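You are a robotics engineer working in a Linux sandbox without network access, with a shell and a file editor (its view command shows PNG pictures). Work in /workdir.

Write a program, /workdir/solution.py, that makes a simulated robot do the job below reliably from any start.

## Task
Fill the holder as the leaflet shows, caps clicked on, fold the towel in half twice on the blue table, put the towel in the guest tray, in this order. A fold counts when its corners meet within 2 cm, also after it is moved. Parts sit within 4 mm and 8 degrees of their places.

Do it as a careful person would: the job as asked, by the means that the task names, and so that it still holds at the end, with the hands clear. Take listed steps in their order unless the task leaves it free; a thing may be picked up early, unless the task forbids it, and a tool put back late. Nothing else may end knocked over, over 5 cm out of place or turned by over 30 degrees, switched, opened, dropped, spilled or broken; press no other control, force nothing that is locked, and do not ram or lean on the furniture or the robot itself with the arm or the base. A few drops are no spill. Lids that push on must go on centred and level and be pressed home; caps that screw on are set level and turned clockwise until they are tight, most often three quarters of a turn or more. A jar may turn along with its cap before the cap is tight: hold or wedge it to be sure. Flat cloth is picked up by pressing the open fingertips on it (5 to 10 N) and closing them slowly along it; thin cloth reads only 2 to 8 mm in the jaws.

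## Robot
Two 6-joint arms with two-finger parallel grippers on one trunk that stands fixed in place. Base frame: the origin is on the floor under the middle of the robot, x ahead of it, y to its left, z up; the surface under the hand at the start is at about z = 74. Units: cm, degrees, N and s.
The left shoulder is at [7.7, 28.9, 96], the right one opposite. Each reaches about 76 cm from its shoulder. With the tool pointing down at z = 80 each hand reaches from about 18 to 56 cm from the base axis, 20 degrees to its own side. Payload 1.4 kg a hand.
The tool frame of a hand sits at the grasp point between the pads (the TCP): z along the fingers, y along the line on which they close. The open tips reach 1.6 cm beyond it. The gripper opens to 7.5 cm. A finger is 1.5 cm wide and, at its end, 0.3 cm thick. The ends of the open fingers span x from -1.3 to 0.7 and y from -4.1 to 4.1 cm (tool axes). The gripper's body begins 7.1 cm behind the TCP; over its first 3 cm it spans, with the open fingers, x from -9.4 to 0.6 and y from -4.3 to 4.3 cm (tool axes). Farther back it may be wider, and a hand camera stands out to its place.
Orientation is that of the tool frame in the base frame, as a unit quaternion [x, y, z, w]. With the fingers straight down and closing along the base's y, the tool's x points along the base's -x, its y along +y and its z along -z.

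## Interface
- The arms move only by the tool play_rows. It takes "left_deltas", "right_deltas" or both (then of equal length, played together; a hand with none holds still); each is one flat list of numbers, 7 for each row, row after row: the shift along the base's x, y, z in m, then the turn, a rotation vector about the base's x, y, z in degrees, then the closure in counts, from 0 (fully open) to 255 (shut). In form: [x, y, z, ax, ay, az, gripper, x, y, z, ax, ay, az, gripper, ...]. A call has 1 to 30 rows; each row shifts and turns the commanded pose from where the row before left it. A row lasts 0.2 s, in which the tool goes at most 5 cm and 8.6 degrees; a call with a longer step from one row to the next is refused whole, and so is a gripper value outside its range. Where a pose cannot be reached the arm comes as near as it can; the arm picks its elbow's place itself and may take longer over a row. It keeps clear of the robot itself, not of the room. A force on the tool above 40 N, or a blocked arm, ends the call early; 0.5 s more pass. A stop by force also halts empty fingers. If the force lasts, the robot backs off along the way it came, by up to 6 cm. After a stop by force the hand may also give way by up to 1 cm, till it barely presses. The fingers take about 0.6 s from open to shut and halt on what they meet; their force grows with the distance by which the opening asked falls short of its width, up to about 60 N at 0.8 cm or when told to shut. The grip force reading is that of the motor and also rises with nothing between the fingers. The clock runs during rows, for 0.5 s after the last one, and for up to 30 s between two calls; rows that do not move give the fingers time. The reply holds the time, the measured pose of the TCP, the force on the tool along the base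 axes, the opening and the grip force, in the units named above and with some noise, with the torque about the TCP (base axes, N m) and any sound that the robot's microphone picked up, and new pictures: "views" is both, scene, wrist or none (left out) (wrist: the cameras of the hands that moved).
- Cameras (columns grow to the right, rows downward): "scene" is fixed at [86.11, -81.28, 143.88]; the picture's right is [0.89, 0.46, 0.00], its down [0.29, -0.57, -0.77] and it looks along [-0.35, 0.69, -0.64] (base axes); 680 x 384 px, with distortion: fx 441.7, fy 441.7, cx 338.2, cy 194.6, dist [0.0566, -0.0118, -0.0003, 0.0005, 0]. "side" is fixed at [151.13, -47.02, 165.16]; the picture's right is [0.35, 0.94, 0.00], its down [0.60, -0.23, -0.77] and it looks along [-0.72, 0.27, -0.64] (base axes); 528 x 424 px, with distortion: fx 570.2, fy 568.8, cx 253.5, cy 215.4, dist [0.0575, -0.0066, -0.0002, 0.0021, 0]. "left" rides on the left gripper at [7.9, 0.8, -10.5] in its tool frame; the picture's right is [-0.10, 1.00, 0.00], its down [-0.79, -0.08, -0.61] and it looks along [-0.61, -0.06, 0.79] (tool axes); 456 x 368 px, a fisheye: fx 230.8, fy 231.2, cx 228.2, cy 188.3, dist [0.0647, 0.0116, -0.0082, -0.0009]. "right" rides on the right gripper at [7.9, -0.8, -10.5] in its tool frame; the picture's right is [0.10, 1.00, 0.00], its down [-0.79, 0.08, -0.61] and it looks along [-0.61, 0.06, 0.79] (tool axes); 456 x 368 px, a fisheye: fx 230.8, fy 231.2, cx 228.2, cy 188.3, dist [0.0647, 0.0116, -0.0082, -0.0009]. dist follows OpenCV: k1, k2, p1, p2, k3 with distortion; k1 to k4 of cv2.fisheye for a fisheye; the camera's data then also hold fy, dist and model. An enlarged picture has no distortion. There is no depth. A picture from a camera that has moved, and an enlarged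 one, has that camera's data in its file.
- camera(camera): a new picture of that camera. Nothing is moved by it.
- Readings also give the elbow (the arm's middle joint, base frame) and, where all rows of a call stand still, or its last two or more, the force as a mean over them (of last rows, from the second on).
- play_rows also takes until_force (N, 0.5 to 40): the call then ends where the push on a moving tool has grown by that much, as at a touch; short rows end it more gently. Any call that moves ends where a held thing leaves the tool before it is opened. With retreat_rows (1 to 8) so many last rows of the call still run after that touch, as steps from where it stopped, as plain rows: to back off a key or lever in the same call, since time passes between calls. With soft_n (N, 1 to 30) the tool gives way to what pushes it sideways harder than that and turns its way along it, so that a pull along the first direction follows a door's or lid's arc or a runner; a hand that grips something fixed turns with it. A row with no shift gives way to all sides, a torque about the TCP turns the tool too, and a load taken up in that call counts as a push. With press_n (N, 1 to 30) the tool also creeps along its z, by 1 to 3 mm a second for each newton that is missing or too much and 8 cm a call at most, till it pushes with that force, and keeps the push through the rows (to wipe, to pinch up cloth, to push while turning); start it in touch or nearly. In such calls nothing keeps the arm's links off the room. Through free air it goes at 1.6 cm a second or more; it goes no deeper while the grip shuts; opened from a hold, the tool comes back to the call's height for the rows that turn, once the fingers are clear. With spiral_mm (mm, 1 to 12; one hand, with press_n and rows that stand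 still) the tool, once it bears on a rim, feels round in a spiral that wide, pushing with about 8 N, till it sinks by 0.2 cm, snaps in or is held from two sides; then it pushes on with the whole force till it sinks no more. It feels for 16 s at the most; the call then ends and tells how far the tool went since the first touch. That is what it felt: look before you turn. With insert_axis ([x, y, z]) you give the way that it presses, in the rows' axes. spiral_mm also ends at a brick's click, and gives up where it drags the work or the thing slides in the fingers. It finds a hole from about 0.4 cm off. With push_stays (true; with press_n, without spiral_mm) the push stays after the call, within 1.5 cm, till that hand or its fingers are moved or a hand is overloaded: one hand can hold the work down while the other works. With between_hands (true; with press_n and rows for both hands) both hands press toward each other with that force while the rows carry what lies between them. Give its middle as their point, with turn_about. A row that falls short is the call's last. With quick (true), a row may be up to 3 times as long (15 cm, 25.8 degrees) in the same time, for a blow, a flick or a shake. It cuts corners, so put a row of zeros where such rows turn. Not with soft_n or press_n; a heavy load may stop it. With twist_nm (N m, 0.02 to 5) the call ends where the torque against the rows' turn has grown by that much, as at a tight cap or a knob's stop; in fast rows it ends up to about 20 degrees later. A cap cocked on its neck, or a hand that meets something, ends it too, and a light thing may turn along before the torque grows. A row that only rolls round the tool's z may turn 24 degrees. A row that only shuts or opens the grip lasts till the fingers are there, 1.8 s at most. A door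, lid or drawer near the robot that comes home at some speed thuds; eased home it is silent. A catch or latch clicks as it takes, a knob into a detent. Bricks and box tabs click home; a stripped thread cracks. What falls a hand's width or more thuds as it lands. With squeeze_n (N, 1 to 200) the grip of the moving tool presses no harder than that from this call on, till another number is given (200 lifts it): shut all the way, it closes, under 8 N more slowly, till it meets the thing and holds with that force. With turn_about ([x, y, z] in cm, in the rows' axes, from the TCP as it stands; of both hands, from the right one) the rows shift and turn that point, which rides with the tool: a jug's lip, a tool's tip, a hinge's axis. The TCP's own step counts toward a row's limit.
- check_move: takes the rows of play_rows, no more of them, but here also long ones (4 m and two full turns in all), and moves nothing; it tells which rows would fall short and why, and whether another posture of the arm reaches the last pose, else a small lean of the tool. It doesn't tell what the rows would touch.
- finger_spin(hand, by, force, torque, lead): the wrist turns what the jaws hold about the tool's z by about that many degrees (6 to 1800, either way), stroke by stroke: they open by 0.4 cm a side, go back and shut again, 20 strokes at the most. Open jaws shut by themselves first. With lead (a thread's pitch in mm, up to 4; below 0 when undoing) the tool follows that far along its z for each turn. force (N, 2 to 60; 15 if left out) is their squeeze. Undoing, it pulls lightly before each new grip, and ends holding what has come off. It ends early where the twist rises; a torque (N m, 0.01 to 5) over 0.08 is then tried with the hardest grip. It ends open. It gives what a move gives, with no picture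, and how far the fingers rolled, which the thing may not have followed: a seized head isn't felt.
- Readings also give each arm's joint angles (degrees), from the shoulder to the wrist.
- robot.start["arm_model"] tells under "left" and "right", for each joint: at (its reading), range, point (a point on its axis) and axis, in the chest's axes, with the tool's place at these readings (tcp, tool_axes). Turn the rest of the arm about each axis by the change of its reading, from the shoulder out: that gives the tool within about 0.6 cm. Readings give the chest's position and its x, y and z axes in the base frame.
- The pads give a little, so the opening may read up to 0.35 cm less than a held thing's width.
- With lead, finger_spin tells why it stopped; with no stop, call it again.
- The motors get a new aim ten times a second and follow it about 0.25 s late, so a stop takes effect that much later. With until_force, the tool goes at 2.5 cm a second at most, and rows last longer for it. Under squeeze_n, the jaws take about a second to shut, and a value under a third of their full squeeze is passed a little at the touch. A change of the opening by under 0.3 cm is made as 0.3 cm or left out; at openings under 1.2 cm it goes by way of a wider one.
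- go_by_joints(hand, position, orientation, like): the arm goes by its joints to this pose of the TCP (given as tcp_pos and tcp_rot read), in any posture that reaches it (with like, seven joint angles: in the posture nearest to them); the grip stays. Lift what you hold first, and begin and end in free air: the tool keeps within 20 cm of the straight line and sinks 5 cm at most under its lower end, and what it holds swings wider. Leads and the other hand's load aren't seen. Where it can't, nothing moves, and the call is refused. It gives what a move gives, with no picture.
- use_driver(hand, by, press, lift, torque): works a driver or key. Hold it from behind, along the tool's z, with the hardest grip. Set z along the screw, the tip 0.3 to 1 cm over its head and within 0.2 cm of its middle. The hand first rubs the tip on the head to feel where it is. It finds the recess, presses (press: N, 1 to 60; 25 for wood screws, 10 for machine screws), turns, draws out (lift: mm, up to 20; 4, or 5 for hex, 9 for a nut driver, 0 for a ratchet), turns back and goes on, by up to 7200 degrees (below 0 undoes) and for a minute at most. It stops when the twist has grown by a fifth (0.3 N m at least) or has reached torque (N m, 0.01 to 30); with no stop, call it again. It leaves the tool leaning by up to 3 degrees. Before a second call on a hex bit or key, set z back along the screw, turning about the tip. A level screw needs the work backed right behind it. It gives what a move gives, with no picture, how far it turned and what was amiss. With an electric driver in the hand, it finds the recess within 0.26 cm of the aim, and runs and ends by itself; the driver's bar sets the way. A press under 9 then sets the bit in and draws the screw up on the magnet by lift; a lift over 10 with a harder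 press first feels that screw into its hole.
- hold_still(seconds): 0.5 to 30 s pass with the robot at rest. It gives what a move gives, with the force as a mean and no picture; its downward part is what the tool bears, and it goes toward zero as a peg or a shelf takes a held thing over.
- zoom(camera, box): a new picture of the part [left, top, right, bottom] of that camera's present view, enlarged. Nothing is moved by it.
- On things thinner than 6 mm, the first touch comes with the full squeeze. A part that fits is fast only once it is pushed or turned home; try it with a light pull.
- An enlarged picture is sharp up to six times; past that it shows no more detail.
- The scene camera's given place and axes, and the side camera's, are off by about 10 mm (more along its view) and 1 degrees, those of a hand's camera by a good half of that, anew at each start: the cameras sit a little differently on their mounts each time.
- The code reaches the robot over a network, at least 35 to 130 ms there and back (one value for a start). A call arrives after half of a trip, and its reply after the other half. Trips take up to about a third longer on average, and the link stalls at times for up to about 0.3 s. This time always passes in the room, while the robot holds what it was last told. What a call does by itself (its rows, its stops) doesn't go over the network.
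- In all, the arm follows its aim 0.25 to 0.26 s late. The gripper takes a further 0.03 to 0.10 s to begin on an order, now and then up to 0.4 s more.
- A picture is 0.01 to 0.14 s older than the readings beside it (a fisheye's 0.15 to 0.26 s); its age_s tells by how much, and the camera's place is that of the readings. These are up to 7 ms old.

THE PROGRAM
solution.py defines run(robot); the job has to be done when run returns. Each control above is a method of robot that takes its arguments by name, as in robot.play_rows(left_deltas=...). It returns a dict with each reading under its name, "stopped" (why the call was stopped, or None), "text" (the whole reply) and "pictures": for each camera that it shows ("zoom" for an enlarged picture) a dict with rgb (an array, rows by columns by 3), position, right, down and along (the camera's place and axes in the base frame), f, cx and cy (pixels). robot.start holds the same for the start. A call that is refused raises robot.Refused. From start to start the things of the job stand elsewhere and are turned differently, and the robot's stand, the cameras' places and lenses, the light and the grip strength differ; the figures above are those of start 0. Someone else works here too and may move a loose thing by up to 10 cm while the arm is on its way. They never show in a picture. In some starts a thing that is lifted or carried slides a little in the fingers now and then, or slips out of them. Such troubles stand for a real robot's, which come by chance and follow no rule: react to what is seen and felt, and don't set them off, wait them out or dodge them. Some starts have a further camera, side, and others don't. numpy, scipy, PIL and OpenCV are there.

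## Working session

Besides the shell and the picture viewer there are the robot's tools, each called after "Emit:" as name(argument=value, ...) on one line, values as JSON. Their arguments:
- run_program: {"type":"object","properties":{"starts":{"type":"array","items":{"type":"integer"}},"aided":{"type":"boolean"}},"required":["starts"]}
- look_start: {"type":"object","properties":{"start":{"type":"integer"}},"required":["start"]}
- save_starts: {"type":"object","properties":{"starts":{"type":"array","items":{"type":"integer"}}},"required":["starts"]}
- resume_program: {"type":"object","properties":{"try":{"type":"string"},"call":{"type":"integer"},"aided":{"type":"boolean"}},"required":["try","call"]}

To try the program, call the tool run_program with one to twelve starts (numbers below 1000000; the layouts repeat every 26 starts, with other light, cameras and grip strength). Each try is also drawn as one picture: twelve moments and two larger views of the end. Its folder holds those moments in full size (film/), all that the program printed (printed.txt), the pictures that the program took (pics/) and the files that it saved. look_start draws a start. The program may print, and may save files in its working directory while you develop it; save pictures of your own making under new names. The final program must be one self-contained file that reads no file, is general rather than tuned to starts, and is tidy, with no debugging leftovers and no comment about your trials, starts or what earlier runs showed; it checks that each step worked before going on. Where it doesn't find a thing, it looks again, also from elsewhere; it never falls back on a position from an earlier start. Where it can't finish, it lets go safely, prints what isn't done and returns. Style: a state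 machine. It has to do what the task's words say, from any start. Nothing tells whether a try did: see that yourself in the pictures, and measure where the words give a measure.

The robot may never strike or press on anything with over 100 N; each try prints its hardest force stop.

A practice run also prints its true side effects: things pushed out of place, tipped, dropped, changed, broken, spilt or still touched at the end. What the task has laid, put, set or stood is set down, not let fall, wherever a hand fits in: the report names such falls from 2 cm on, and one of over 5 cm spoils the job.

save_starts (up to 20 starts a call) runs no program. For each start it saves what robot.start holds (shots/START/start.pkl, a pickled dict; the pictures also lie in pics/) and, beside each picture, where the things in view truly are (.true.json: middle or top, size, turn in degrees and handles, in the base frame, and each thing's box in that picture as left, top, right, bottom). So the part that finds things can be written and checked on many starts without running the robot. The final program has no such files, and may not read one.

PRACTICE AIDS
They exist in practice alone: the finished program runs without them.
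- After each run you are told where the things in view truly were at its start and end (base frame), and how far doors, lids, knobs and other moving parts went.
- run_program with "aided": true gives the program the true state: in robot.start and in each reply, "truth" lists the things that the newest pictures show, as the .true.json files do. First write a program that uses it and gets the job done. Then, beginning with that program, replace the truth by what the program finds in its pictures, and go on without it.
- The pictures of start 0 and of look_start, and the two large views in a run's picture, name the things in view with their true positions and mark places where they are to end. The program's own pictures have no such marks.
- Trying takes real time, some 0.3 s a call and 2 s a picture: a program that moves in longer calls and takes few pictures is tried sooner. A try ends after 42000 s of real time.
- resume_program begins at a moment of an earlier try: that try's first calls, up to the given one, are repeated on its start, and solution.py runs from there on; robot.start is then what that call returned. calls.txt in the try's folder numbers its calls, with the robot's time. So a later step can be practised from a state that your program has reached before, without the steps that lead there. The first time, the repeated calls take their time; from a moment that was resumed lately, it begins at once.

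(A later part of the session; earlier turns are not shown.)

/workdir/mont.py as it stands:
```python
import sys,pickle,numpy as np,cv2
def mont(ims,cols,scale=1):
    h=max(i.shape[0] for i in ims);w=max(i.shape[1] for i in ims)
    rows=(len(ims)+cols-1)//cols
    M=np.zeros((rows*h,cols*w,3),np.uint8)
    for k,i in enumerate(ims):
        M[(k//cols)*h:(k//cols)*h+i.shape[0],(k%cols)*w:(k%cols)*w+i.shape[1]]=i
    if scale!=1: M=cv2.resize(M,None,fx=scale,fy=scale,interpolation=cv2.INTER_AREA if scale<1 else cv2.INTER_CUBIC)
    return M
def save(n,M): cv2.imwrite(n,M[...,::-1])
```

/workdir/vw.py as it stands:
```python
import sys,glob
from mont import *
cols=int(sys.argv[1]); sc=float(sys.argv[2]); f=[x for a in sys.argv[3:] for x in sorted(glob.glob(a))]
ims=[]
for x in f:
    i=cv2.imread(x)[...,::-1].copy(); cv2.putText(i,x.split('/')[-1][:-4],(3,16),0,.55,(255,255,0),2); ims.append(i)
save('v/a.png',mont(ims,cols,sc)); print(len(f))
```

```bash
cd /workdir && cat src/i_folding.py; cat dev.py; cat xv.py
```

```text
# ---------------------------------------------------------------------------------------------
# Handling the towel
# ---------------------------------------------------------------------------------------------

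SETBACK = 0.45
FLIP_LEAN = 10


def nip_of(arm):
    return place(arm.pose @ shift(NIP))


def holds_cloth(arm):
    return arm.load is None and arm.closure > 250 and arm.gap > 0.03 and arm.reading('finger_force') > 1.5


def sweep(paths, speed=3.0, held=True):
    """Leads the fingertips of one hand or both through their poses, in step."""
    ways = {arm: np.concatenate([[arm.command], arm.linkage.tool(arm.aim_for(np.array(poses)))]) @ shift(NIP)
            for arm, poses in paths.items()}
    steps = np.array([difference(way[:-1], way[1:]) for way in ways.values()])
    time = np.r_[0, np.cumsum(np.maximum(norm(steps[..., :3]) / speed, norm(steps[..., 3:]) / 7).max(0) + 1e-6)]
    moments = np.interp(eased(int(np.ceil(1.32 * time[-1]))) * time[-1], time, np.arange(len(time)))
    legs = np.minimum(moments.astype(int), len(time) - 2)
    rows = {arm: arm.rows(np.concatenate([between(way[leg], way[leg + 1], [moment - leg]) for leg, moment in zip(legs, moments)])
                          @ shift(-NIP)) for arm, way in ways.items()}
    reply = next(iter(paths)).link.play(rows)
    if reply['stopped']:
        raise Trouble(f'the hands stopped: {reply["stopped"]}')
    if held and not all(map(holds_cloth, paths)):
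        raise Trouble('the towel has slipped from the fingers')


def note_lag(arms):
    """The lag that friction has left will be much the same after a further move in the same direction."""
    for arm in arms:
        arm.lag = (arm.linkage.solve(arm.command)[0] - arm.reach(arm.pose)[0]).clip(-2 * PLAY, 2 * PLAY)


def nip_hem(arm, grip, hem, stance):
    """Presses the open fingertips down astride a hem and closes them slowly while the inner one stands still."""
    closed = np.linspace(0, grip.opening - 0.8, 11)
    outer_finger = hem.frames(stroke(grip.along, grip.CLEAR - closed, 0, np.linspace(*grip.leans, 11), 0))
    poses = outer_finger @ shift(np.outer((closed - grip.opening) / 2, [0, hem.side, 0])) @ stance
    arm.line(raised(poses[0], 4))
    arm.approach(raised(poses[0], 1.5))
    arm.line(poses[0], 0.7)
    press = dict(press_n=6, insert_axis=[0, 0, -1])
    arm.grip(grip.opening, 3, squeeze_n=200, **press)
    rows = arm.rows(poses)
    rows[:, 2], rows[:, 6] = 0, closure_for(grip.opening - closed[1:])
    arm.link.play({arm: rows}, **press)
    arm.link.play({arm: np.c_[np.zeros((2, 6)), [255, 255]]})
    if not holds_cloth(arm):
        arm.grip(grip.opening)
        raise Trouble('the fingers have missed the towel')


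def pinch(course, footprint):
    """Takes hold of the tip at which a course begins."""
    arm, grip, poses = course.arm, course.grip, course.poses()
    arm.rise()
    arm.travel(poses[2], grip.opening)
    if not footprint.still_there(arm.look()):
        raise Trouble('the towel has been moved')
    nip_hem(arm, grip, course.hem, inverse(course.hem.frames(grip.start)[1]) @ poses[0])


def look_at_corner(arm, grip, corner, pose):
    arm.rise()
    arm.travel(pose, grip.opening)
    seen = corner.fitted([arm.look()], grip.layers)
    if seen.score < FLAT - 0.15:
        raise Trouble('a corner of the towel does not lie as it did')
    return seen


def grip_edge(arm, grip, corner, poses):
    """Looks at a corner from the first pose and pinches the hem beside it in the stance of the second."""
    seen = look_at_corner(arm, grip, corner, poses[0])
    nip_hem(arm, grip, seen, inverse(corner.frames(grip.start)[1]) @ poses[1])
    return seen


def release(arms, opening=3.0, ways_out=None):
    """Opens slowly, so that the hem unbends, draws the fingers out from under it and goes up."""
    arms[0].link.play({arm: np.c_[np.zeros((6, 6)), np.linspace(arm.closure, closure_for(opening), 7)[1:]] for arm in arms})
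    if ways_out:
        sweep(dict(zip(arms, ways_out)), 1.0, held=False)
    for arm in arms:
        arm.rise(1.5)


def stretch(arms):
    """Draws the hands apart till the towel is taut between them, and eases off. Gives their distance."""
    left, right = arms
    way = unit((nip_of(left) - nip_of(right)) * (1, 1, 0))

    def widen(by):
        left.link.play({arm: [np.r_[way * by / 400 * arm.linkage.side, 0, 0, 0, 255]] * 2 for arm in arms})
        return norm(nip_of(left) - nip_of(right))

    spans = [0, widen(1.5)]
    while spans[-1] - spans[-2] > 0.8 and spans[-1] < DIAGONAL - 3:
        spans.append(widen(1.5))
    if not all(map(holds_cloth, arms)):
        raise Trouble('the towel has slipped from the fingers')
    return spans[-1] - 0.3


def spread_out(courses, footprint, site, depth):
    for course in courses:
        pinch(course, footprint)
    sweep({course.arm: course.poses()[1:] for course in courses})
    lay_out([course.arm for course in courses], site, depth)


def lay_out(arms, site, depth):
    """Draws the hanging towel taut and lays it out away from the robot."""
    span = stretch(arms)
    for height in np.arange(np.clip(LONG * SHORT / (span + 3) + 3, 27, 37), 22, -2):
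        courses = [Course.along(arm, 3, (end, spreading_stroke(height, depth)), swivels=SWIVELS_ON_CLOTH)
                   for arm, end in zip(arms, Corner.pair(site, span))]
        if all(np.isfinite(course.cost) for course in courses):
            break
    sweep({course.arm: course.poses()[:1] for course in courses})
    sweep({course.arm: course.poses()[1:] for course in courses}, 2.5)
    release(arms)


def shake_out(course, footprint):
    """Lets the towel hang from one hand, which untangles it, and lays it down at full length."""
    arm, poses = course.arm, course.poses()
    arm.other.park()
    pinch(course, footprint)
    sweep({arm: poses[1:7]}, 4)
    sweep({arm: poses[7:]})
    release([arm])


def fold_lengthwise(courses, corners, site, flap_side):
    """Hangs the towel from the ends of a long edge, lays half of it down and sets these corners on the lower ones.

    The upper half will run on the inside of the second fold, so it is set back a little from the flap's end.
    Gives the middle of the strip's open side; if the lower edge does not come to lie flat, the towel is left hanging.
    """
    arms = [course.arm for course in courses]
    for course, corner in zip(courses, corners):
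        grip_edge(course.arm, SHEET_GRIP, corner, course.poses())
    sweep({course.arm: course.poses()[2:len(PEEL) + 1] for course in courses})
    span, lower = stretch(arms), Corner.pair(site)

    def follow(rows, speed, setback=0.0):
        ends = Corner.pair(edge_between(*lower) @ shift([0, -flap_side * setback, 0]), span)
        sweep({course.arm: Course.along(course.arm, 3, (end, rows)).poses(course.costs.argmin())
               for course, end in zip(courses, ends)}, speed)

    follow(FIRST_FOLD[:-3], 2)
    for look in range(4):
        seen = [corner.fitted([arm.look()], 1, 4 if look else 6, 20) for arm, corner in zip(arms, lower)]
        flat = min(corner.score for corner in seen) > FLAT - 0.1 and abs(norm(seen[0].point - seen[1].point) - LONG) < 1.5
        if not flat:
            follow(FIRST_FOLD[[-5, -7, -9, 0]], 2)
            return None
        expected, lower = lower, Corner.pair(edge_between(*seen))
        if look and max(norm(corner.point - before.point) for corner, before in zip(lower, expected)) < 1:
            break
        follow(FIRST_FOLD[-2 if look else -3:-1], 1.5, SETBACK)
    note_lag(arms)
    follow(FIRST_FOLD[-1:], 1, SETBACK)
    release(arms)
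    return edge_between(*lower)


def fold_across(arms, flap, end):
    """Flips one end of the strip onto the other."""
    course = min((Course.along(arm, STRIP_GRIP.opening, (flap, SECOND_FOLD)) for arm in arms), key=lambda course: course.cost)
    arm, stance, poses = course.arm, course.costs.argmin(), course.poses()
    arm.other.park()
    end = look_at_corner(arm, STRIP_GRIP, end, poses[0])
    flap = grip_edge(arm, STRIP_GRIP, flap, poses[1:])
    arc = SECOND_FOLD[3:]
    from_flap, to_end = flap.frames(arc), Corner(end.pose @ shift([0, flap.side * LONG, 0]), flap.side).frames(arc)
    shares = np.linspace(0, 1.1, len(arc)).clip(0, 1)
    frames = np.concatenate([between(a, b, [share]) for a, b, share in zip(from_flap, to_end, shares)])
    poses = Course(arm, frames @ turn(0, flap.side * FLIP_LEAN * shares), arc[:, 4], 3, leans=flap.side * LEANS[2:]).poses(stance)
    sweep({arm: poses[:-2]}, 2.5)
    note_lag([arm])
    sweep({arm: poses[-2:-1]}, 1.5)
    release([arm], 3.0, [poses[-1:]])


def take_stack(arms, corner):
    """Lifts the folded towel by the end with its corners. Gives the arm and its stance."""
    courses = [Course.along(arm, STACK_GRIP.opening, (corner, LIFT_STACK)) for arm in arms]
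    costs = np.array([course.costs + Berth(course.arm, corner.side).costs for course in courses])
    index, stance = np.unravel_index(costs.argmin(), costs.shape)
    if np.isinf(costs.min()):
        raise Trouble('no arm reaches from the towel to the tray')
    arm, poses = arms[index], courses[index].poses(stance)
    arm.other.park()
    grip_edge(arm, STACK_GRIP, corner, poses)
    sweep({arm: poses[2:]})
    return arm, stance


def lay_stack(arm, side, stance):
    """Swings the hanging stack over the tray and lays it in. Gives the heading of its short edges."""
    scene = arm.scene
    for _ in range(3):
        poses = Berth(arm, side).poses(stance)
        sweep({arm: swing_to(arm, poses[0])})
        if not scene.tray_moved([arm.look()] + fixed_views(arm.link, scene)):
            break
    sweep({arm: poses[1:]}, 2)
    release([arm], 4.0)
    return azimuth(poses[-1][:3, 1]) - 90


def put_down(arms):
    """Brings whatever the hands still hold well over the table, lowers it as far as there is room, and lets go of it."""
    paths = {}
    for arm in arms:
        height = max(0, (load_foot(arm)[2] if arm.load else nip_of(arm)[2] - 3) - TABLE_Z)
        inward = np.clip(17 - arm.scene.inset(nip_of(arm)), 0, 2 * height) * arm.scene.table[:3, 1]
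        paths[arm] = [arm.pose]
        for step in (inward * (arm.load is None), -height * UP):
            way = shift(np.linspace(0, step, 24)) @ paths[arm][-1]
            paths[arm].append(way[np.argmin(np.r_[np.isfinite(effort(arm, way[1:], 3.5)), False])])
    sweep(paths, held=False)
    for arm in arms:
        arm.load = None
    release(arms, 4.2)


# ---- development instrumentation only ----
import pickle as _pk, time as _tm, sys as _sys, os as _os, traceback as _tb, types as _ty, glob as _gl
np.set_printoptions(precision=2,suppress=True,linewidth=200,legacy='1.25')
_LOG=open('log.txt','w'); _T0=_tm.time(); _TR={'all':[],'n0':0}; _CALLS=[]
def L(*a):
    print(*a,file=_LOG); _LOG.flush()
def ncall(): return _TR['n0']+len(_CALLS)
_call=Link.call
def _logged(self,control,**k):
    r=_call(self,control,**k); _CALLS.append((control,k,{a:({c:{x:y for x,y in d.items() if x!='rgb'} for c,d in b.items()} if a=='pictures' else b) for a,b in r.items()}))
    if r.get('truth'): _TR['all']=r['truth']
    n=ncall(); fn=[f.name for f in _tb.extract_stack()[-9:-1] if f.name not in('play','run','_logged','_logged2','<module>','g','<genexpr>','<listcomp>','work','w_')][-3:]
    if control=='play_rows':
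        o={a:b for a,b in k.items() if 'deltas' not in a}; hs=[h for h in HANDS if h+'_deltas' in k]
        extra=[l[:90] for l in r['text'].split('\n') if any(w in l for w in('heard','short'))]
        L(n,'t%.0f'%r['time_s'],'>'.join(fn),len(k[hs[0]+'_deltas'])//7,o or '',*['%s %s F%s gap %s/%s'%(h[0],np.array(r[h+'_tcp_pos']),np.array(r[h+'_wrist_force']),r[h+'_finger_gap'],r[h+'_finger_force']) for h in hs],(r['stopped'] or '')[:75],*extra)
    else: L(n,control,*k.values(),'>'.join(fn))
    for c,p in (r.get('pictures') or {}).items():
        if p.get('rgb') is not None:
            _os.makedirs('my',exist_ok=True); cv2.imwrite('my/%03d_%s.png'%(n,c),p['rgb'][...,::-1])
    return r
Link.call=_logged
def truth(name): return [t for t in _TR['all'] if name in t['name']]
def near(p,d=3.5): return [(t['name'][-12:],t['centre'],t['tilt']) for t in _TR['all'] if 'centre' in t and norm(np.array(t['centre'])-p)<d and 'tilt' in t]
def after(owner,name,note):
    f=getattr(owner,name) if owner else globals()[name]
    def w_(*a,**k):
        r=f(*a,**k); L('     ',name,*note(r,*a)); return r
    if owner: setattr(owner,name,w_)
    else: globals()[name]=w_
after(Arm,'approach',lambda r,arm,goal,*a:(difference(goal,arm.pose),))
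after(None,'check_load',lambda q,arm:(place(arm.grasp),'foot',place(arm.pose@arm.grasp),near(place(arm.pose))))
def _snap(job,state):
    _sys.modules[__name__]=m=_ty.ModuleType(__name__); m.__dict__.update(globals())
    rb,job.link.robot=job.link.robot,None; pics=job.link.readings.pop('pictures',None)
    _os.makedirs('snap',exist_ok=True)
    for h,l in job.scene.calibration.lights.items():
        if len(l)>=12: l[:]=[None]*12
    try: _pk.dump((job,state,ncall()),open('snap/%03d.pkl'%ncall(),'wb'))
    except Exception as e: L('snap failed',repr(e))
    job.link.robot=rb
    if pics is not None: job.link.readings['pictures']=pics
class _Un(_pk.Unpickler):
    def find_class(self,m,n): return globals()[n] if n in globals() and 'numpy' not in m and m!='builtins' else super().find_class(m,n)
def resumed(robot):
    p=[l for l in open('/workdir/resume.txt').read().split() if l.split('/')[0].split('_')[1]==_os.getcwd().split('/')[-1].split('_')[1]][-1]
    p,_,at=p.partition(':'); job,state,n=_Un(open('/workdir/runs/'+p,'rb')).load(); _TR['n0']=int(at or n)
    job.link.robot=robot; job.link.readings.update(robot.start); _TR['all']=robot.start.get('truth') or []
    fresh=Job(robot); job.troubles=0
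    for old,new in ((job,fresh),(job.scene,fresh.scene),(job.left,fresh.left),(job.right,fresh.right)):
        for k,v in vars(new).items(): old.__dict__.setdefault(k,v)
    for a in job.arms if at else (): a.command,a.closure,a.lag,a.drift=a.read_pose,255*(1-min(a.gap,7.5)/7.5),np.zeros(6),np.eye(4)
    return job,state
def _note(job,name,r):
    w=getattr(job,'way',None)
    if name.startswith('choose') and r=='pick': L('   way',NAMES[w.thing.kind],w.arm.hand,'slant',w.slant,w.pick,w.put,'cost %.1f'%w.cost,'final',w.final,'at',job.scene.foot(w.thing),'to',w.target)
    if name in('survey','search'): L('   things',[(t.kind,job.scene.foot(t)[:2].round(1).tolist(),round(t.support,1)) for t in job.scene.things])
def _wrap(name):
    f=getattr(Job,name)
    def g(self):
        if _tm.time()-_T0>_CAP and name in('spread_out','search'): raise RuntimeError('time cap')
        L('==',name,'call',ncall(),'real %.0f'%(_tm.time()-_T0)); _snap(self,name)
        try: r=f(self)
        except Trouble as e: L('   TROUBLE',e); raise
        _note(self,name,r); return r
    setattr(Job,name,g)
for _n in getattr(Job,'STATES',('survey','choose_bottle','choose_cap','pick','put')): _wrap(_n)
def main(robot):
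    job,state=resumed(robot) if robot.start.get('time_s',1)>0 else (Job(robot),'survey')
    job.work(state)
def run(robot):
    _pk.dump(dict(robot.start),open('start.pkl','wb'))
    try: main(robot)
    except Exception: L(_tb.format_exc()); print(_tb.format_exc().splitlines()[-1])
    finally: _pk.dump(_CALLS,open('calls.pkl','wb'))
for _k,_v in dict(votes=0,checks=0).items(): setattr(Thing,_k,_v)
# towel logging
def TC(): return np.array(_TR.get('towel',{'own_corners':np.zeros((4,3))})['own_corners'])
_logged0=Link.call
def _logged2(self,control,**k):
    r=_logged0(self,control,**k)
    if truth('towel'): _TR['towel']=truth('towel')[0]
    return r
Link.call=_logged2
def tell(tag):
    c=TC(); D=lambda i,j:round(norm((c[i]-c[j])[:2]),1); L('  ##',tag,c.tolist(),'open',_TR.get('towel',{}).get('lies_open'),'d03,12',D(0,3),D(1,2),'01,23',D(0,1),D(2,3),'02,13',D(0,2),D(1,3))
def which(p):
    d=norm((TC()-p)[:,:2]); return 'c%d:%.1f'%(d.argmin(),d.min())
def local(corner,d=5): 
    c=carry(inverse(corner.pose),TC())*(1,corner.side,1); return {i:x.round(1).tolist() for i,x in enumerate(c) if norm(x[:2])<d}
def draw_towel(job):
    f=job.towel; c=f.middle; k=.16; ax=np.arange(-28,28,k); P=grid(ax+c[0],ax+c[1],[f.cells[0,0,2]]).reshape(len(ax),len(ax),3)[::-1,::-1]
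    W=np.array([(v.label_at(P)<DARK)*norm(P-v.eye)**-12*1e20+1e-9 for v in f.views]); I=np.array([v.sample(v.image,v.project(P)) for v in f.views])
    im=((I*W[...,None]).sum(0)/W.sum(0)[...,None]).astype(np.uint8).copy(); px=lambda p:(int((28-p[1]+c[1])/k),int((28-p[0]+c[0])/k))
    for p in f.cells[f.mask&~ndimage.binary_erosion(f.mask)][::2]: cv2.circle(im,px(p),0,(0,255,0))
    for j,p in enumerate(TC()): cv2.circle(im,px(p),3,(255,0,0),-1); cv2.putText(im,str(j),px(p+[.6,-.6,0]),0,.5,(255,0,0),1)
    for t in job.tips if not job.folds else (): cv2.line(im,px(t.corner.point),px(carry(t.corner.pose,[0,-4*t.corner.side,0])),(0,255,255),2) if t.flat else cv2.line(im,px(t.point),px(t.point+4*t.likeness*level(t.outward)),(255,255,255),2)
    cv2.putText(im,'%s:%d %s'%(_os.getcwd().split('start')[-1],ncall(),job.unfoldings[-1:]),(3,340),0,.55,(255,255,0),2); cv2.imwrite('t%03d.png'%ncall(),im[...,::-1])
_note0=_note
def _note(job,name,r):
    _note0(job,name,r)
    if name=='view_towel':
        f=job.towel; tell('view area %.0f views %d -> %s'%(f.area,len(f.views),r)); draw_towel(job)
        if job.open_side is not None and (job.folds or job.refolds>_TR.get('rf',0)): _TR['rf']=job.refolds; L('  ## box',np.round(f.box(job.open_side)[1:],1),'tray',round(job.scene.within_tray(f.points).min(),1))
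        if not job.folds: L('  ## tips',[(which(t.point),round(t.corner.score,2),round(float(t.fill),2),round(t.striped,1)) for t in job.tips])
after(None,'pinch',lambda r,c,*a:('##',c.arm.hand,'layers',c.grip.layers,'cost %.1f'%c.cost,which(nip_of(c.arm)),'gap',c.arm.gap))
after(None,'stretch',lambda r,arms:('##',round(r,1),'z',TC()[:,2]))
after(None,'look_at_corner',lambda r,arm,g,c,p:('##',arm.hand,'score %.2f'%r.score,'moved',difference(c.pose,r.pose)[[0,1,5]].round(1),local(r)))
after(None,'grip_edge',lambda r,arm,g,*a:('##',arm.hand,'gap',arm.gap,'nip',(carry(inverse(r.pose),nip_of(arm))*(1,r.side,1)).round(1),'tilt',round(np.degrees(np.arcsin(arm.pose[:3,2]@r.pose[:3,0]))),local(r,8)))
after(None,'release',lambda r,arms,*a:(tell('released') or '',))
_fitted=Corner.fitted
def _fit2(self,views,layers=1,reach=2.5,swing=12):
    r=_fitted(self,views,layers,reach,swing)
    if 'fold_lengthwise' in [f.name for f in _tb.extract_stack()[-3:]]: L('      lower ## score %.2f'%r.score,'moved',difference(self.pose,r.pose)[[0,1,5]].round(1),local(r))
    return r
Corner.fitted=_fit2
_sweep=sweep
def stage(): return next((f.name for f in _tb.extract_stack()[::-1] if f.name in('fold_lengthwise','fold_across','stow')),None)
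def film(arm,c,half):
    for cam in [x for x in ('side','scene') if x in arm.scene.blues and _os.path.exists('/workdir/FILM')]:
        v=_TR[cam]=_TR.get(cam) or View(arm.link.call('camera',camera=cam)['pictures'][cam])
        px=v.project(c); s=half*v.scale(c); box=np.clip(np.r_[px-s,px+s],0,np.r_[v.size,v.size])
        if min(box[2:]-box[:2])>20: cv2.imwrite('o%04d_%s_%s.png'%(ncall(),stage()[-4:],cam[:2]),arm.link.call('zoom',camera=cam,box=[int(b) for b in box])['pictures']['zoom']['rgb'][...,::-1])
def sweep(paths,speed=3.0,held=True):
    arm=next(iter(paths)); st=stage()
    if st and nip_of(arm)[2]<TABLE_Z+3 and held: film(arm,nip_of(arm),11)
    _sweep(paths,speed,held)
    if st:
        c=np.mean([nip_of(a) for a in paths],0); h=c[2]-TABLE_Z; film(arm,c-h/2*UP,26 if len(paths)>1 else 11+h/3)
def _slim(v): return {k:(x.astype(np.uint8) if k=='image' else x) for k,x in vars(v).items()}
View.__getstate__=_slim
# fold diagnostics
_release=release
def release(arms,opening=3.0,ways_out=None):
    fr=_sys._getframe(1); name,V=fr.f_code.co_name,fr.f_locals
    refs={'fold_lengthwise':lambda:V['seen'],'fold_across':lambda:[V['end']]}.get(name,lambda:[])()
    for arm,c in zip(arms,refs): L('      laid ##',arm.hand,'nip',(carry(inverse(c.pose),nip_of(arm))*(1,c.side,1)).round(1),'lean',round(np.degrees(np.arcsin(-c.side*arm.pose[:3,2]@c.pose[:3,1]))),local(c))
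    _release(arms,opening,ways_out)
    for arm,c in zip(arms,refs):
        v=arm.look(); L('      after ##',local(c)); _sys.modules[__name__].__dict__.update(globals()); _pk.dump((name,c,v,TC()),open('snap/look%03d.pkl'%ncall(),'wb'))
_START=int(_os.getcwd().split('start')[-1]) if 'start' in _os.getcwd() else 0
_CAP=2400
if _START%2:
    STRIP_GRIP0=STRIP_GRIP; _fa=fold_across
    def fold_across(*a):
        global STRIP_GRIP,SECOND_FOLD
        STRIP_GRIP=EdgeGrip(2,2.6,5.0,(14,22)); SECOND_FOLD=second_fold_stroke(STRIP_GRIP)
        try: _fa(*a)
        finally: STRIP_GRIP=STRIP_GRIP0; SECOND_FOLD=second_fold_stroke(STRIP_GRIP)
def use(along):
    global LIFT_STACK,LAY_STACK
    STACK_GRIP.__init__(4,along,7.0,(20,28)); LIFT_STACK,LAY_STACK=carry_strokes(STACK_GRIP); L('  ## along',along)
_stow=Job.stow
def stow(self):
    c=self.ends[1]; k=_TR['trial']=_TR.get('trial',0)+1
    use((3.0,5.0)[(_START//2+k)%2]); before=carry(inverse(c.pose),TC())*(1,c.side,1)
    if k>3: return _stow(self)
    arm,stance=take_stack(self.arms,c); back=Corner(c.pose@shift([0,c.side*1.7,0]),c.side)
    poses=Course.along(arm,4,(back,LAY_STACK),leans=c.side*LEANS).poses(stance)
    sweep({arm:poses[:1]}); sweep({arm:poses[1:]},2); release([arm],4.0); arm.look()
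    L('  ## trial',STACK_GRIP.along,before.round(1).tolist(),(carry(inverse(c.pose),TC())*(1,c.side,1)).round(1).tolist())
    self.refolds=8
    return 'view_towel'
Job.stow=stow
_fin=Job.finish
def finish(self):
    p=TC().mean(0); v=look_with_either(self.arms,at_height(p,76),0.0,2.0); _sys.modules[__name__].__dict__.update(globals()); _pk.dump(('tray',Corner(flat_pose(*p[:2],self.open_side),self.ends[1].side),v[0],TC()),open('snap/look%03d.pkl'%ncall(),'wb'))
    return _fin(self)
Job.finish=finish
```

```bash
cd /workdir && cat src/e_arm.py
```

```text
# ---------------------------------------------------------------------------------------------
# Arms: shapes, routes and moves in true (calibrated) poses
# ---------------------------------------------------------------------------------------------

FULL_OPENING = 7.5
CEILING = TABLE_Z + 8.8
ROW_UNITS = np.array([100, 100, 100, 1, 1, 1])
# Degrees by which each joint's command must turn to take up the play that friction leaves.
PLAY = np.array([0.35, 0.7, 0.7, 0.7, 0.6, 0.6])


def hand_balls(opening, side):
    """Balls (x, y, z, radius in tool axes) that fill the fingers, the gripper's body and the camera."""
    balls = [(8.6, 0.75 * side, -12, 1.6)] + [(x, 0, -12.2, 0.8) for x in (0, 2, 4, 6)]
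    balls += [(-4.4, 0, z, 3.0) for z in (-11, -14, -17)]
    balls += [(x, y, -7.9, 1.4) for x in (-8.4, -5.8, -3.2, -0.7) for y in (-2.8, 0, 2.8)]
    for z, back in ((1.3, -0.5), (0.4, -1.4), (-0.7, -2.3), (-2, -3.2), (-3.6, -4.6), (-5.4, -8.6)):
        radius = max(0.3, 0.17 + 0.13 * (1.6 - z))
        for x in np.linspace(0.65 - radius, back + radius, int((0.65 - back) / 1.6) + 2):
            balls += [(x, sign * (opening / 2 + radius), z, radius) for sign in (-1, 1)]
    return np.array(balls, float)


def closure_for(opening):
    return 255 * (1 - opening / FULL_OPENING)


def eased(count):
    """Shares of a way for so many rows, gentle at both ends."""
    share = np.arange(count + 1) / count
    return share + 0.6 * share * (1 - share) * (2 * share - 1)


class Link:
    """The connection to the robot, with its newest readings."""

    def __init__(self, robot):
        self.robot = robot
        self.readings = dict(robot.start)
        self.snaps = 0

    def call(self, control, **arguments):
        try:
            reply = getattr(self.robot, control)(**arguments)
        except self.robot.Refused as refusal:
            raise Trouble(f'{control} was refused: {refusal}') from refusal
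        self.readings.update(reply)
        self.snaps += 'snap' in str(reply.get('heard'))
        return reply

    def play(self, rows, **options):
        """Plays rows for one arm or both; gives the reply of the last call."""
        count = max(len(part) for part in rows.values())
        for start in range(0, count, 30):
            deltas = {f'{arm.hand}_deltas': [float(value) for value in np.ravel(part[start:start + 30])]
                      for arm, part in rows.items()}
            reply = self.call('play_rows', **deltas, **options)
            for arm, part in rows.items():
                arm.follow(np.array(part[start:start + 30], float), reply['stopped'] or '', 'press_n' in options)
            if reply['stopped']:
                break
        return reply


class Arm:
    def __init__(self, hand, link, scene):
        self.hand, self.link, self.scene = hand, link, scene
        self.calibration = scene.calibration
        self.linkage = self.calibration.linkages[hand]
        self.closure = 0.0
        self.drift = np.eye(4)
        self.command, self.lag, self.sense = self.read_pose, np.zeros(6), np.ones(6)
        self.load = self.grasp = self.other = None

    def reading(self, name):
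        return self.link.readings[f'{self.hand}_{name}']

    @property
    def angles(self):
        return self.linkage.angles(self.reading('joint angles'))

    @property
    def gap(self):
        return self.reading('finger_gap')

    @property
    def read_pose(self):
        pose = shift(self.reading('tcp_pos'))
        pose[:3, :3] = Rotation.from_quat(self.reading('tcp_rot')).as_matrix()
        return pose

    @property
    def pose(self):
        """Where the tool truly is."""
        error = self.calibration.true_links(self.hand, self.angles)[6] @ inverse(self.linkage.tool(self.angles))
        return self.drift @ error @ self.read_pose

    def follow(self, rows, stopped, pressed):
        """Keeps track of the commanded pose and closure through rows that have been played."""
        way = [self.command]
        for row in rows:
            way += [stepped(way[-1], row[:6] * ROW_UNITS * share) for share in (0.25, 0.5, 0.75, 1)]
        self.command, self.closure = way[-1], rows[-1, 6]
        if "row's line" in stopped:
            self.command = min(way, key=lambda pose: norm(place(pose) - place(self.read_pose)))
        elif stopped or pressed:
            self.command = self.read_pose

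    def catch_up(self):
        """In free air the tool rests near its command; where it does not, the command was misjudged."""
        step = difference(self.command, self.read_pose)
        astray = norm(step[:3]) > 0.9 or norm(step[3:]) > 3
        if astray:
            self.command = self.read_pose
        return astray

    def heading_to(self, point):
        return azimuth(point - self.linkage.base)

    def reach(self, poses):
        """Joint readings for true poses, and the slack that they leave."""
        return self.calibration.angles_for(self.hand, inverse(self.drift) @ poses)

    def balls(self, angles, opening, loaded=True, as_read=False):
        """Centres and radii of balls that fill the forearm, the hand and its load."""
        links = self.linkage.links(angles) if as_read else self.drift @ self.calibration.true_links(self.hand, angles)
        parts = [(2, np.array([[x, 0, 5, 3.8] for x in (0, 8, 16, 24)], float)),
                 (3, np.array([[0, 0, 0, 4], [5, 0, -7.4, 3.2]])), (6, hand_balls(opening, self.linkage.side))]
        if loaded and self.load is not None:
            heights = (0.85,) if self.load.kind == CAP else (1.2, 3.5, 5.8)
            parts.append((6, np.c_[carry(self.grasp, np.outer(heights, UP)), np.full(len(heights), 1.7)]))
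        centres = np.concatenate([carry(links[..., link, :, :], balls[:, :3]) for link, balls in parts], -2)
        return centres, np.concatenate([balls[:, 3] for _, balls in parts])

    def body_room(self, angles, opening, guard=0.9):
        """Clearance from the robot's body, truly and as the robot's own guard reckons it."""
        centres, radii = self.balls(angles, opening)
        guarded = body_gap(self.balls(angles, opening, as_read=True)[0]) - guard
        return (np.minimum(body_gap(centres), guarded) - radii).min(-1)

    def room(self, angles):
        """Clearance in transit: above all loose things, and away from the leaflet and the robot."""
        centres, radii = self.balls(angles, self.gap)
        theirs, their_radii = self.other.balls(self.other.angles, self.other.gap)
        theirs, their_radii = theirs[their_radii > 1.3], their_radii[their_radii > 1.3]
        gap = np.minimum(centres[..., 2] - CEILING, self.scene.gap(centres, self.scene.things) - 1)
        gap = np.minimum(gap, (norm(centres[..., None, :] - theirs) - their_radii).min(-1) - 2)
        return np.minimum((gap - radii).min(-1), self.body_room(angles, self.gap))

    def route(self, goal):
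        """Joint waypoints from here to the goal angles that keep clear of everything."""
        start, shares = self.angles, np.linspace(0, 1, 13)[:, None]
        needed = min(0.8, *(self.room(np.array([start, goal])) - 0.4))
        if self.room(start + (goal - start) * shares).min() >= needed:
            return [start, goal]
        middle = self.calibration.true_links(self.hand, (start + goal) / 2)[6]
        heading, vias = self.heading_to(place(middle)), []
        for out, up, tilt in grid([0, -8, 8, -16, 16], [0, 4, 8, 14, 20], [0, 15, 35]):
            via, slack = self.reach(stepped(middle, np.r_[level(heading) * out + UP * up, level(heading - 90) * tilt]))
            if slack > 1:
                vias.append(via)
        for via in sorted(vias, key=lambda via: norm(via - start) + norm(via - goal)):
            if self.room(np.r_[start + (via - start) * shares, via + (goal - via) * shares]).min() >= needed:
                return [start, via, goal]
        raise Trouble(f'the {self.hand} arm has no free route')

    def rows(self, read_poses, opening=None):
        """Rows that lead through these poses (as read); the fingers go to the opening on the way."""
        steps = difference(read_poses[:-1], read_poses[1:]) / ROW_UNITS
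        closure = self.closure if opening is None else closure_for(opening)
        return np.c_[steps, np.full(len(steps), closure)]

    @staticmethod
    def row_count(read_poses, speed):
        """How many rows a finely sampled way needs at this speed (cm a row)."""
        steps = difference(read_poses[:-1], read_poses[1:])
        longest = np.maximum(norm(steps[:, :3]) / min(speed, 4.6), norm(steps[:, 3:]) / 8).max()
        return int(np.ceil(1.32 * longest * len(steps) + 1e-6))

    def play(self, rows, **options):
        """Plays rows; a stop that was not asked for is trouble."""
        reply = self.link.play({self: rows}, **options)
        stopped = reply['stopped'] or ''
        if stopped and ('left the tool' in stopped or 'until_force' not in options):
            raise Trouble(f'the {self.hand} arm stopped: {stopped}')
        return reply

    def travel(self, goal, opening=None):
        """Goes through free air to a pose above the loose things."""
        self.drift = np.eye(4)
        angles, slack = self.reach(goal)
        if slack < -1:
            raise Trouble(f'the {self.hand} arm cannot reach that pose')
        self.lag = np.zeros(6)
        self.catch_up()
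        self.pass_through(np.array(self.route(angles)), opening)
        if self.catch_up():
            self.line(goal)

    def pass_through(self, waypoints, opening):
        way = np.r_[0, np.cumsum(norm(np.diff(waypoints, axis=0)) + 1e-6)]
        ahead = difference(self.linkage.tool(waypoints[0]), self.command)

        def poses(shares):
            angles = np.stack([np.interp(shares * way[-1], way, joint) for joint in waypoints.T], -1)
            return np.array([stepped(pose, ahead * (1 - share)) for pose, share in zip(self.linkage.tool(angles), shares)])

        self.play(self.rows(poses(eased(self.row_count(poses(np.linspace(0, 1, 41)), 4.6))), opening))

    def aim_for(self, goal):
        """The joint angles to command for a true pose, given the lag that friction was seen to leave."""
        angles, slack = self.reach(goal)
        if np.min(slack) < -4:
            raise Trouble(f'the {self.hand} arm cannot reach that pose')
        return angles + self.lag

    def leg(self, start, end, speed):
        return between(start, end, eased(self.row_count(np.array([start, end]), speed)))[1:]

    def line_rows(self, goal, speed=2.5, opening=None):
        poses = self.leg(self.command, self.linkage.tool(self.aim_for(goal)), speed)
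        return self.rows(np.concatenate([[self.command], poses]), opening)

    def line(self, goal, speed=2.5, opening=None, **options):
        return self.play(self.line_rows(goal, speed, opening), **options)

    def pass_by(self, goals):
        """Goes through true poses that lie close together, one to a row."""
        return self.play(self.rows(np.concatenate([[self.command], self.linkage.tool(self.aim_for(np.array(goals)))])))

    def approach(self, goal, speed=2.0):
        """Comes down to a pose with each joint turning its usual way at the end, so that its lag repeats."""
        now, angles = self.linkage.solve(self.command)[0], self.aim_for(goal)
        if not self.lag.any():
            self.sense = np.sign(angles - self.aim_for(raised(goal, 1.0)))
            self.sense[[0, 4, 5]] = 1, -1, 1
        via, end = self.linkage.tool(np.array([angles - self.sense * np.maximum(self.sense * (angles - now), PLAY), angles]))
        self.play(self.rows(np.concatenate([[self.command], self.leg(self.command, via, 2), [via], self.leg(via, end, speed)])))
        if norm(self.miss(goal)) > 1.6:
            raise Trouble(f'something holds the {self.hand} arm back')
        self.lag = angles - self.reach(self.pose)[0]

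    def miss(self, goal):
        return place(self.pose) - place(goal)

    def push(self, start, point, forces):
        """From the command `start`, at which it just touches, the tool bears down on a point with these forces."""
        angles = self.linkage.solve(start)[0]
        strain = self.linkage.strain(angles, carry(start @ inverse(self.pose), point), -UP)
        count = self.row_count(self.linkage.tool(angles + np.outer(np.linspace(*forces, 5), strain)), 1.2)
        poses = self.linkage.tool(angles + np.outer(np.linspace(*forces, count + 1), strain))
        return self.play(self.rows(np.concatenate([[self.command], poses[1:]])))

    def grip(self, opening, rows=1, **options):
        closures = np.linspace(self.closure, closure_for(opening), rows + 1)[1:]
        return self.play(np.c_[np.zeros((rows, 6)), closures], **options)

    def lifted(self, pose, opening, loaded=True):
        """The pose straight above this one at which hand and load are over the loose things."""
        balls = hand_balls(opening, self.linkage.side)
        lowest = (carry(pose, balls[:, :3])[..., 2] - balls[:, 3]).min(-1)
        if loaded and self.load is not None:
            lowest = np.minimum(lowest, place(pose @ self.grasp)[..., 2] - 0.5)
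        return raised(pose, np.maximum(CEILING + 1.0 - lowest, 0))

    def rise(self, speed=2.5):
        """Straight up out of the work, as far as needed and as far as the arm can."""
        pose = self.pose
        way = between(pose, self.lifted(pose, self.gap), np.linspace(0, 1, 11))
        way = way[:max(1, np.argmin(np.r_[self.reach(way)[1] > -2, False]))]
        if norm(place(way[-1]) - place(pose)) > 0.5:
            self.line(way[-1], speed)

    def park(self):
        side = self.linkage.side
        home = tool_pose([20, 50 * side, 100], 55 * side, 15)
        if norm(place(self.pose) - place(home)) > 4:
            self.rise()
            self.travel(home)

    def look(self):
        """Takes a picture with the hand's camera and lets the scene take it in."""
        picture = self.link.call('camera', camera=self.hand)['pictures'][self.hand]
        return self.take_in(picture)

    def take_in(self, picture):
        calibration = self.calibration
        view = self.scene.view(self.hand, picture, self.angles)
        self.drift = np.eye(4)
        if self.gap > FULL_OPENING - 0.05:
            calibration.add_fingertips(view, self.read_pose)
        covers = [] if self.load is None else hulls_of(view, shape_of(self.load.kind), self.pose @ self.grasp)
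        view.seen = self.scene.observe(view, covers)
        calibration.aim(view)
        drift = twist(calibration.values[calibration.blocks[self.hand][calibration.DRIFT]])
        self.drift = view.pose @ drift @ inverse(view.pose)
        return view
```

```bash
cd /workdir && for s in 104 105 106 110 122 112; do echo == $s; grep -E "^==|TROUBLE" runs/058_start$s/log.txt | awk '/inspect/{f=1} f' | tr '\n' ';' | sed 's/== //g; s/ call//g; s/view_towel/V/g; s/fold_lengthwise [0-9]* real [0-9]*;//g; s/   TROUBLE/!/g' | cut -c1-1800; echo; done
```

```text
== 104
inspect 297 real 693;V 307 real 709;spread_out 311 real 733;shake_out 311 real 733;V 323 real 893;spread_out 330 real 909;V 359 real 1172;! the fingers have missed the towel;recover 382 real 1255;V 383 real 1260;V 435 real 1505;fold_across 442 real 1517;V 466 real 1666;V 493 real 1804;V 520 real 1937;spread_out 525 real 1943;shake_out 525 real 1943;V 537 real 2060;spread_out 544 real 2075;V 576 real 2307;spread_out 590 real 2335;V 619 real 2565;

== 105
inspect 249 real 509;V 259 real 526;spread_out 265 real 570;shake_out 265 real 570;V 278 real 709;spread_out 284 real 722;V 315 real 919;spread_out 329 real 943;V 358 real 1165;V 411 real 1354;fold_across 417 real 1363;V 441 real 1477;V 468 real 1632;V 497 real 1803;V 526 real 1964;stow 531 real 1970;V 559 real 2147;spread_out 566 real 2153;shake_out 566 real 2153;V 579 real 2308;spread_out 587 real 2326;shake_out 587 real 2326;V 600 real 2419;

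== 106
inspect 248 real 511;V 258 real 528;spread_out 263 real 568;shake_out 263 real 568;V 275 real 692;spread_out 281 real 699;V 309 real 960;V 360 real 1282;spread_out 367 real 1293;V 397 real 1641;spread_out 404 real 1653;V 430 real 1973;spread_out 437 real 1984;V 469 real 2184;spread_out 476 real 2195;shake_out 476 real 2195;! the fingers have missed the towel;recover 485 real 2230;V 486 real 2236;spread_out 491 real 2242;! the fingers have missed the towel;recover 500 real 2268;V 501 real 2274;spread_out 506 real 2279;V 536 real 2574;

== 110
inspect 229 real 468;V 239 real 483;spread_out 243 real 544;shake_out 243 real 544;V 256 real 682;spread_out 262 real 693;V 289 real 971;spread_out 303 real 999;! the fingers have missed the towel;recover 320 real 1145;V 325 real 1175;spread_out 333 real 1188;! the fingers have missed the towel;recover 350 real 1303;V 355 real 1383;spread_out 369 real 1408;! the fingers have missed the towel;recover 386 real 1563;V 391 real 1593;spread_out 399 real 1607;! the fingers have missed the towel;recover 417 real 1752;V 422 real 1784;spread_out 429 real 1796;shake_out 429 real 1796;V 442 real 1895;spread_out 450 real 1916;V 481 real 2150;spread_out 495 real 2175;! the hands stopped: stopped in row 12 (right hand): the held thing left the tool; the commanded pose is now the measured one;recover 512 real 2270;V 516 real 2287;spread_out 527 real 2308;! the hands stopped: stopped in row 13 (right hand): the held thing left the tool; the commanded pose is now the measured one;recover 544 real 2406;V 547 real 2474;

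== 122
inspect 235 real 465;V 245 real 479;spread_out 251 real 532;shake_out 251 real 532;V 264 real 681;spread_out 269 real 686;V 297 real 920;spread_out 304 real 931;V 332 real 1197;spread_out 339 real 1207;! the fingers have missed the towel;recover 356 real 1322;V 361 real 1372;spread_out 372 real 1390;! the hands stopped: stopped in row 21 (right hand): the held thing left the tool; the commanded pose is now the measured one;recover 389 real 1507;V 392 real 1540;spread_out 402 real 1561;V 432 real 1901;spread_out 439 real 1912;shake_out 439 real 1912;V 451 real 2013;spread_out 456 real 2019;V 484 real 2319;spread_out 491 real 2329;V 525 real 2581;

== 112
inspect 231 real 479;V 241 real 494;spread_out 247 real 531;shake_out 247 real 531;V 260 real 700;spread_out 265 real 705;! the fingers have missed the towel;recover 274 real 744;V 275 real 750;spread_out 280 real 756;V 312 real 1010;spread_out 327 real 1038;! the hands stopped: stopped in row 12 (right hand): the held thing left the tool; the commanded pose is now the measured one;recover 344 real 1143;V 348 real 1170;spread_out 355 real 1183;V 384 real 1361;spread_out 398 real 1388;! the hands stopped: stopped in row 5 (left hand): the held thing left the tool; the commanded pose is now the measured one;recover 415 real 1489;V 419 real 1506;spread_out 432 real 1532;shake_out 432 real 1532;V 444 real 1631;spread_out 449 real 1635;V 480 real 1885;spread_out 489 real 1902;V 514 real 2098;! the towel is not to be seen;recover 523 real 2115;V 523 real 2115;! the towel is not to be seen;recover 531 real 2129;V 531 real 2129;! the towel is not to be seen;recover 539 real 2143;V 539 real 2143;! the towel is not to be seen;recover 547 real 2156;V 547 real 2156;! the towel is not to be seen;recover 555 real 2170;V 555 real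 2170;! the towel is not to be seen;recover 563 real 2182;V 563 real 2183;! the towel is not to be seen;recover 571 real 2196;V 571 real 2196;! the towel is not to be seen;recover 579 real 2209;V 579 real 2209;! the towel is not to be seen;recover 587 real 2223;V 587 real 2223;! the towel is not to be seen;recover 595 real 2236;V 595 real 2236;! the towel is not to be seen;recover 603 real 2249;V 603 real 2249;! the towel is not to be seen;recover 611 real 2262;V 611 real 2262;! the towel is not to be seen;recover 619 real 2276;V 619 real 2276;! the towel is not to be seen;recover 627 real 2289;V 627 real 2289;! the towel is not to be seen;recover 635 real 230
```

```bash
cd /workdir && python vw.py 6 .75 'runs/058_start105/t[0-9]*' 'runs/058_start106/t[0-9]*'
```

```text
22
```

View /workdir/v/a.png

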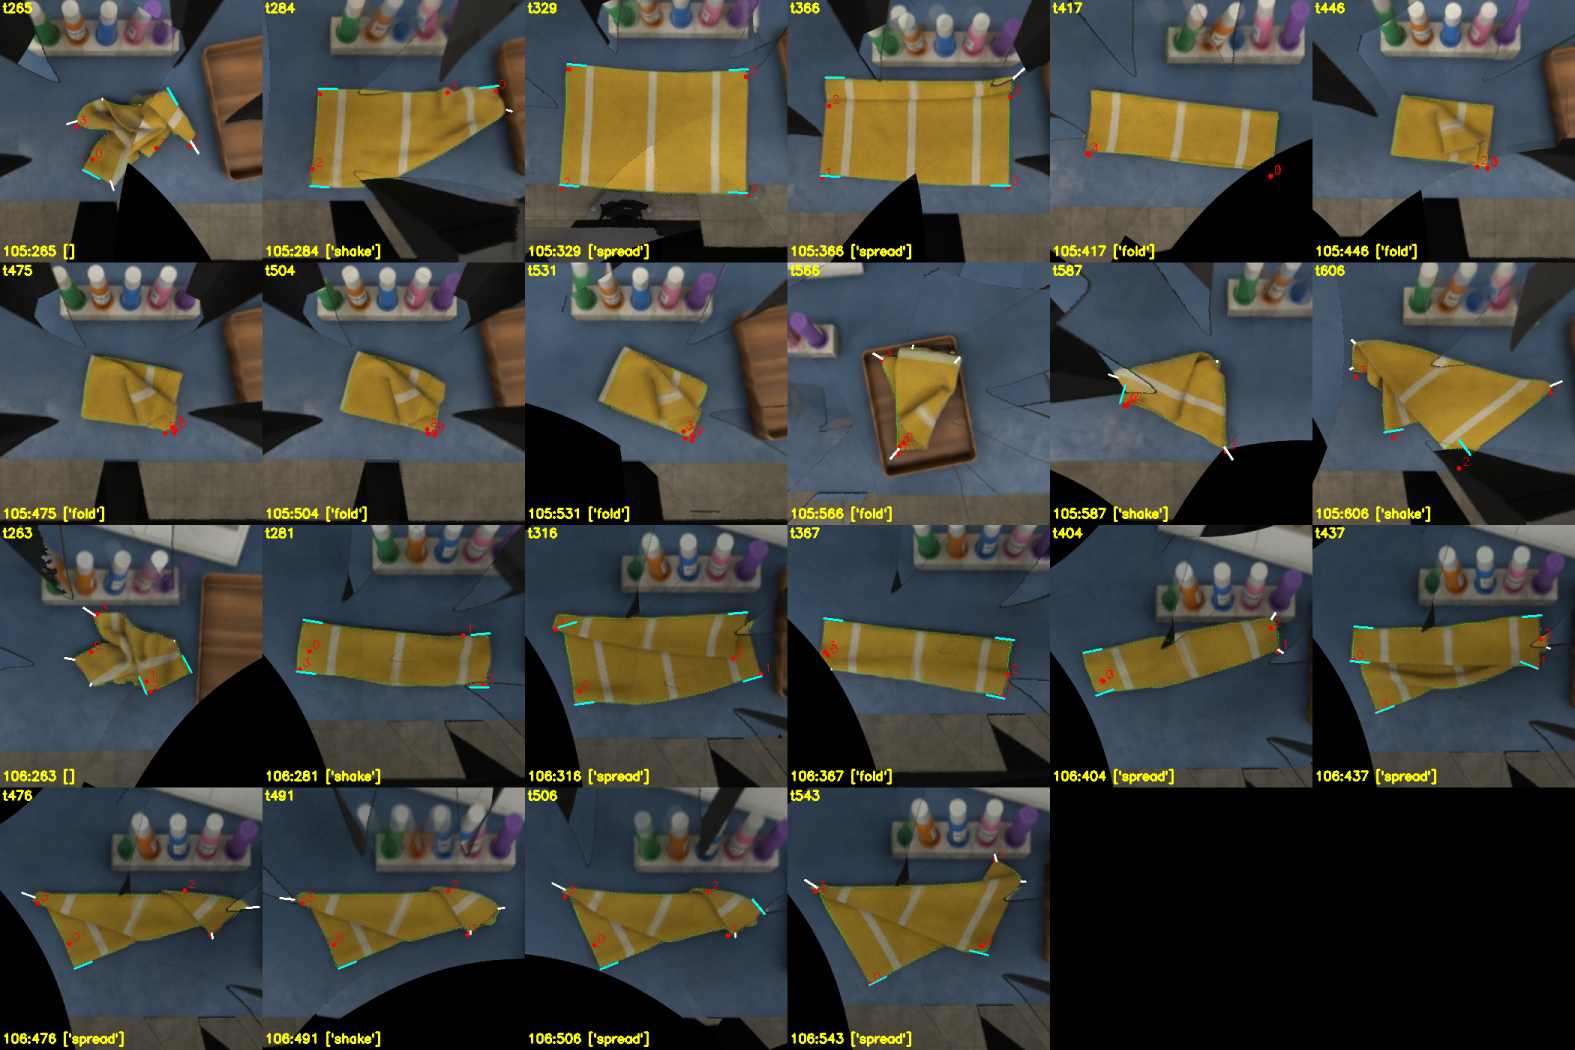

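```bash
cd /workdir && python vw.py 7 .65 'runs/058_start110/t[0-9]*' 'runs/058_start122/t[0-9]*' 'runs/058_start112/t[0-9]*'
```

```text
30
```

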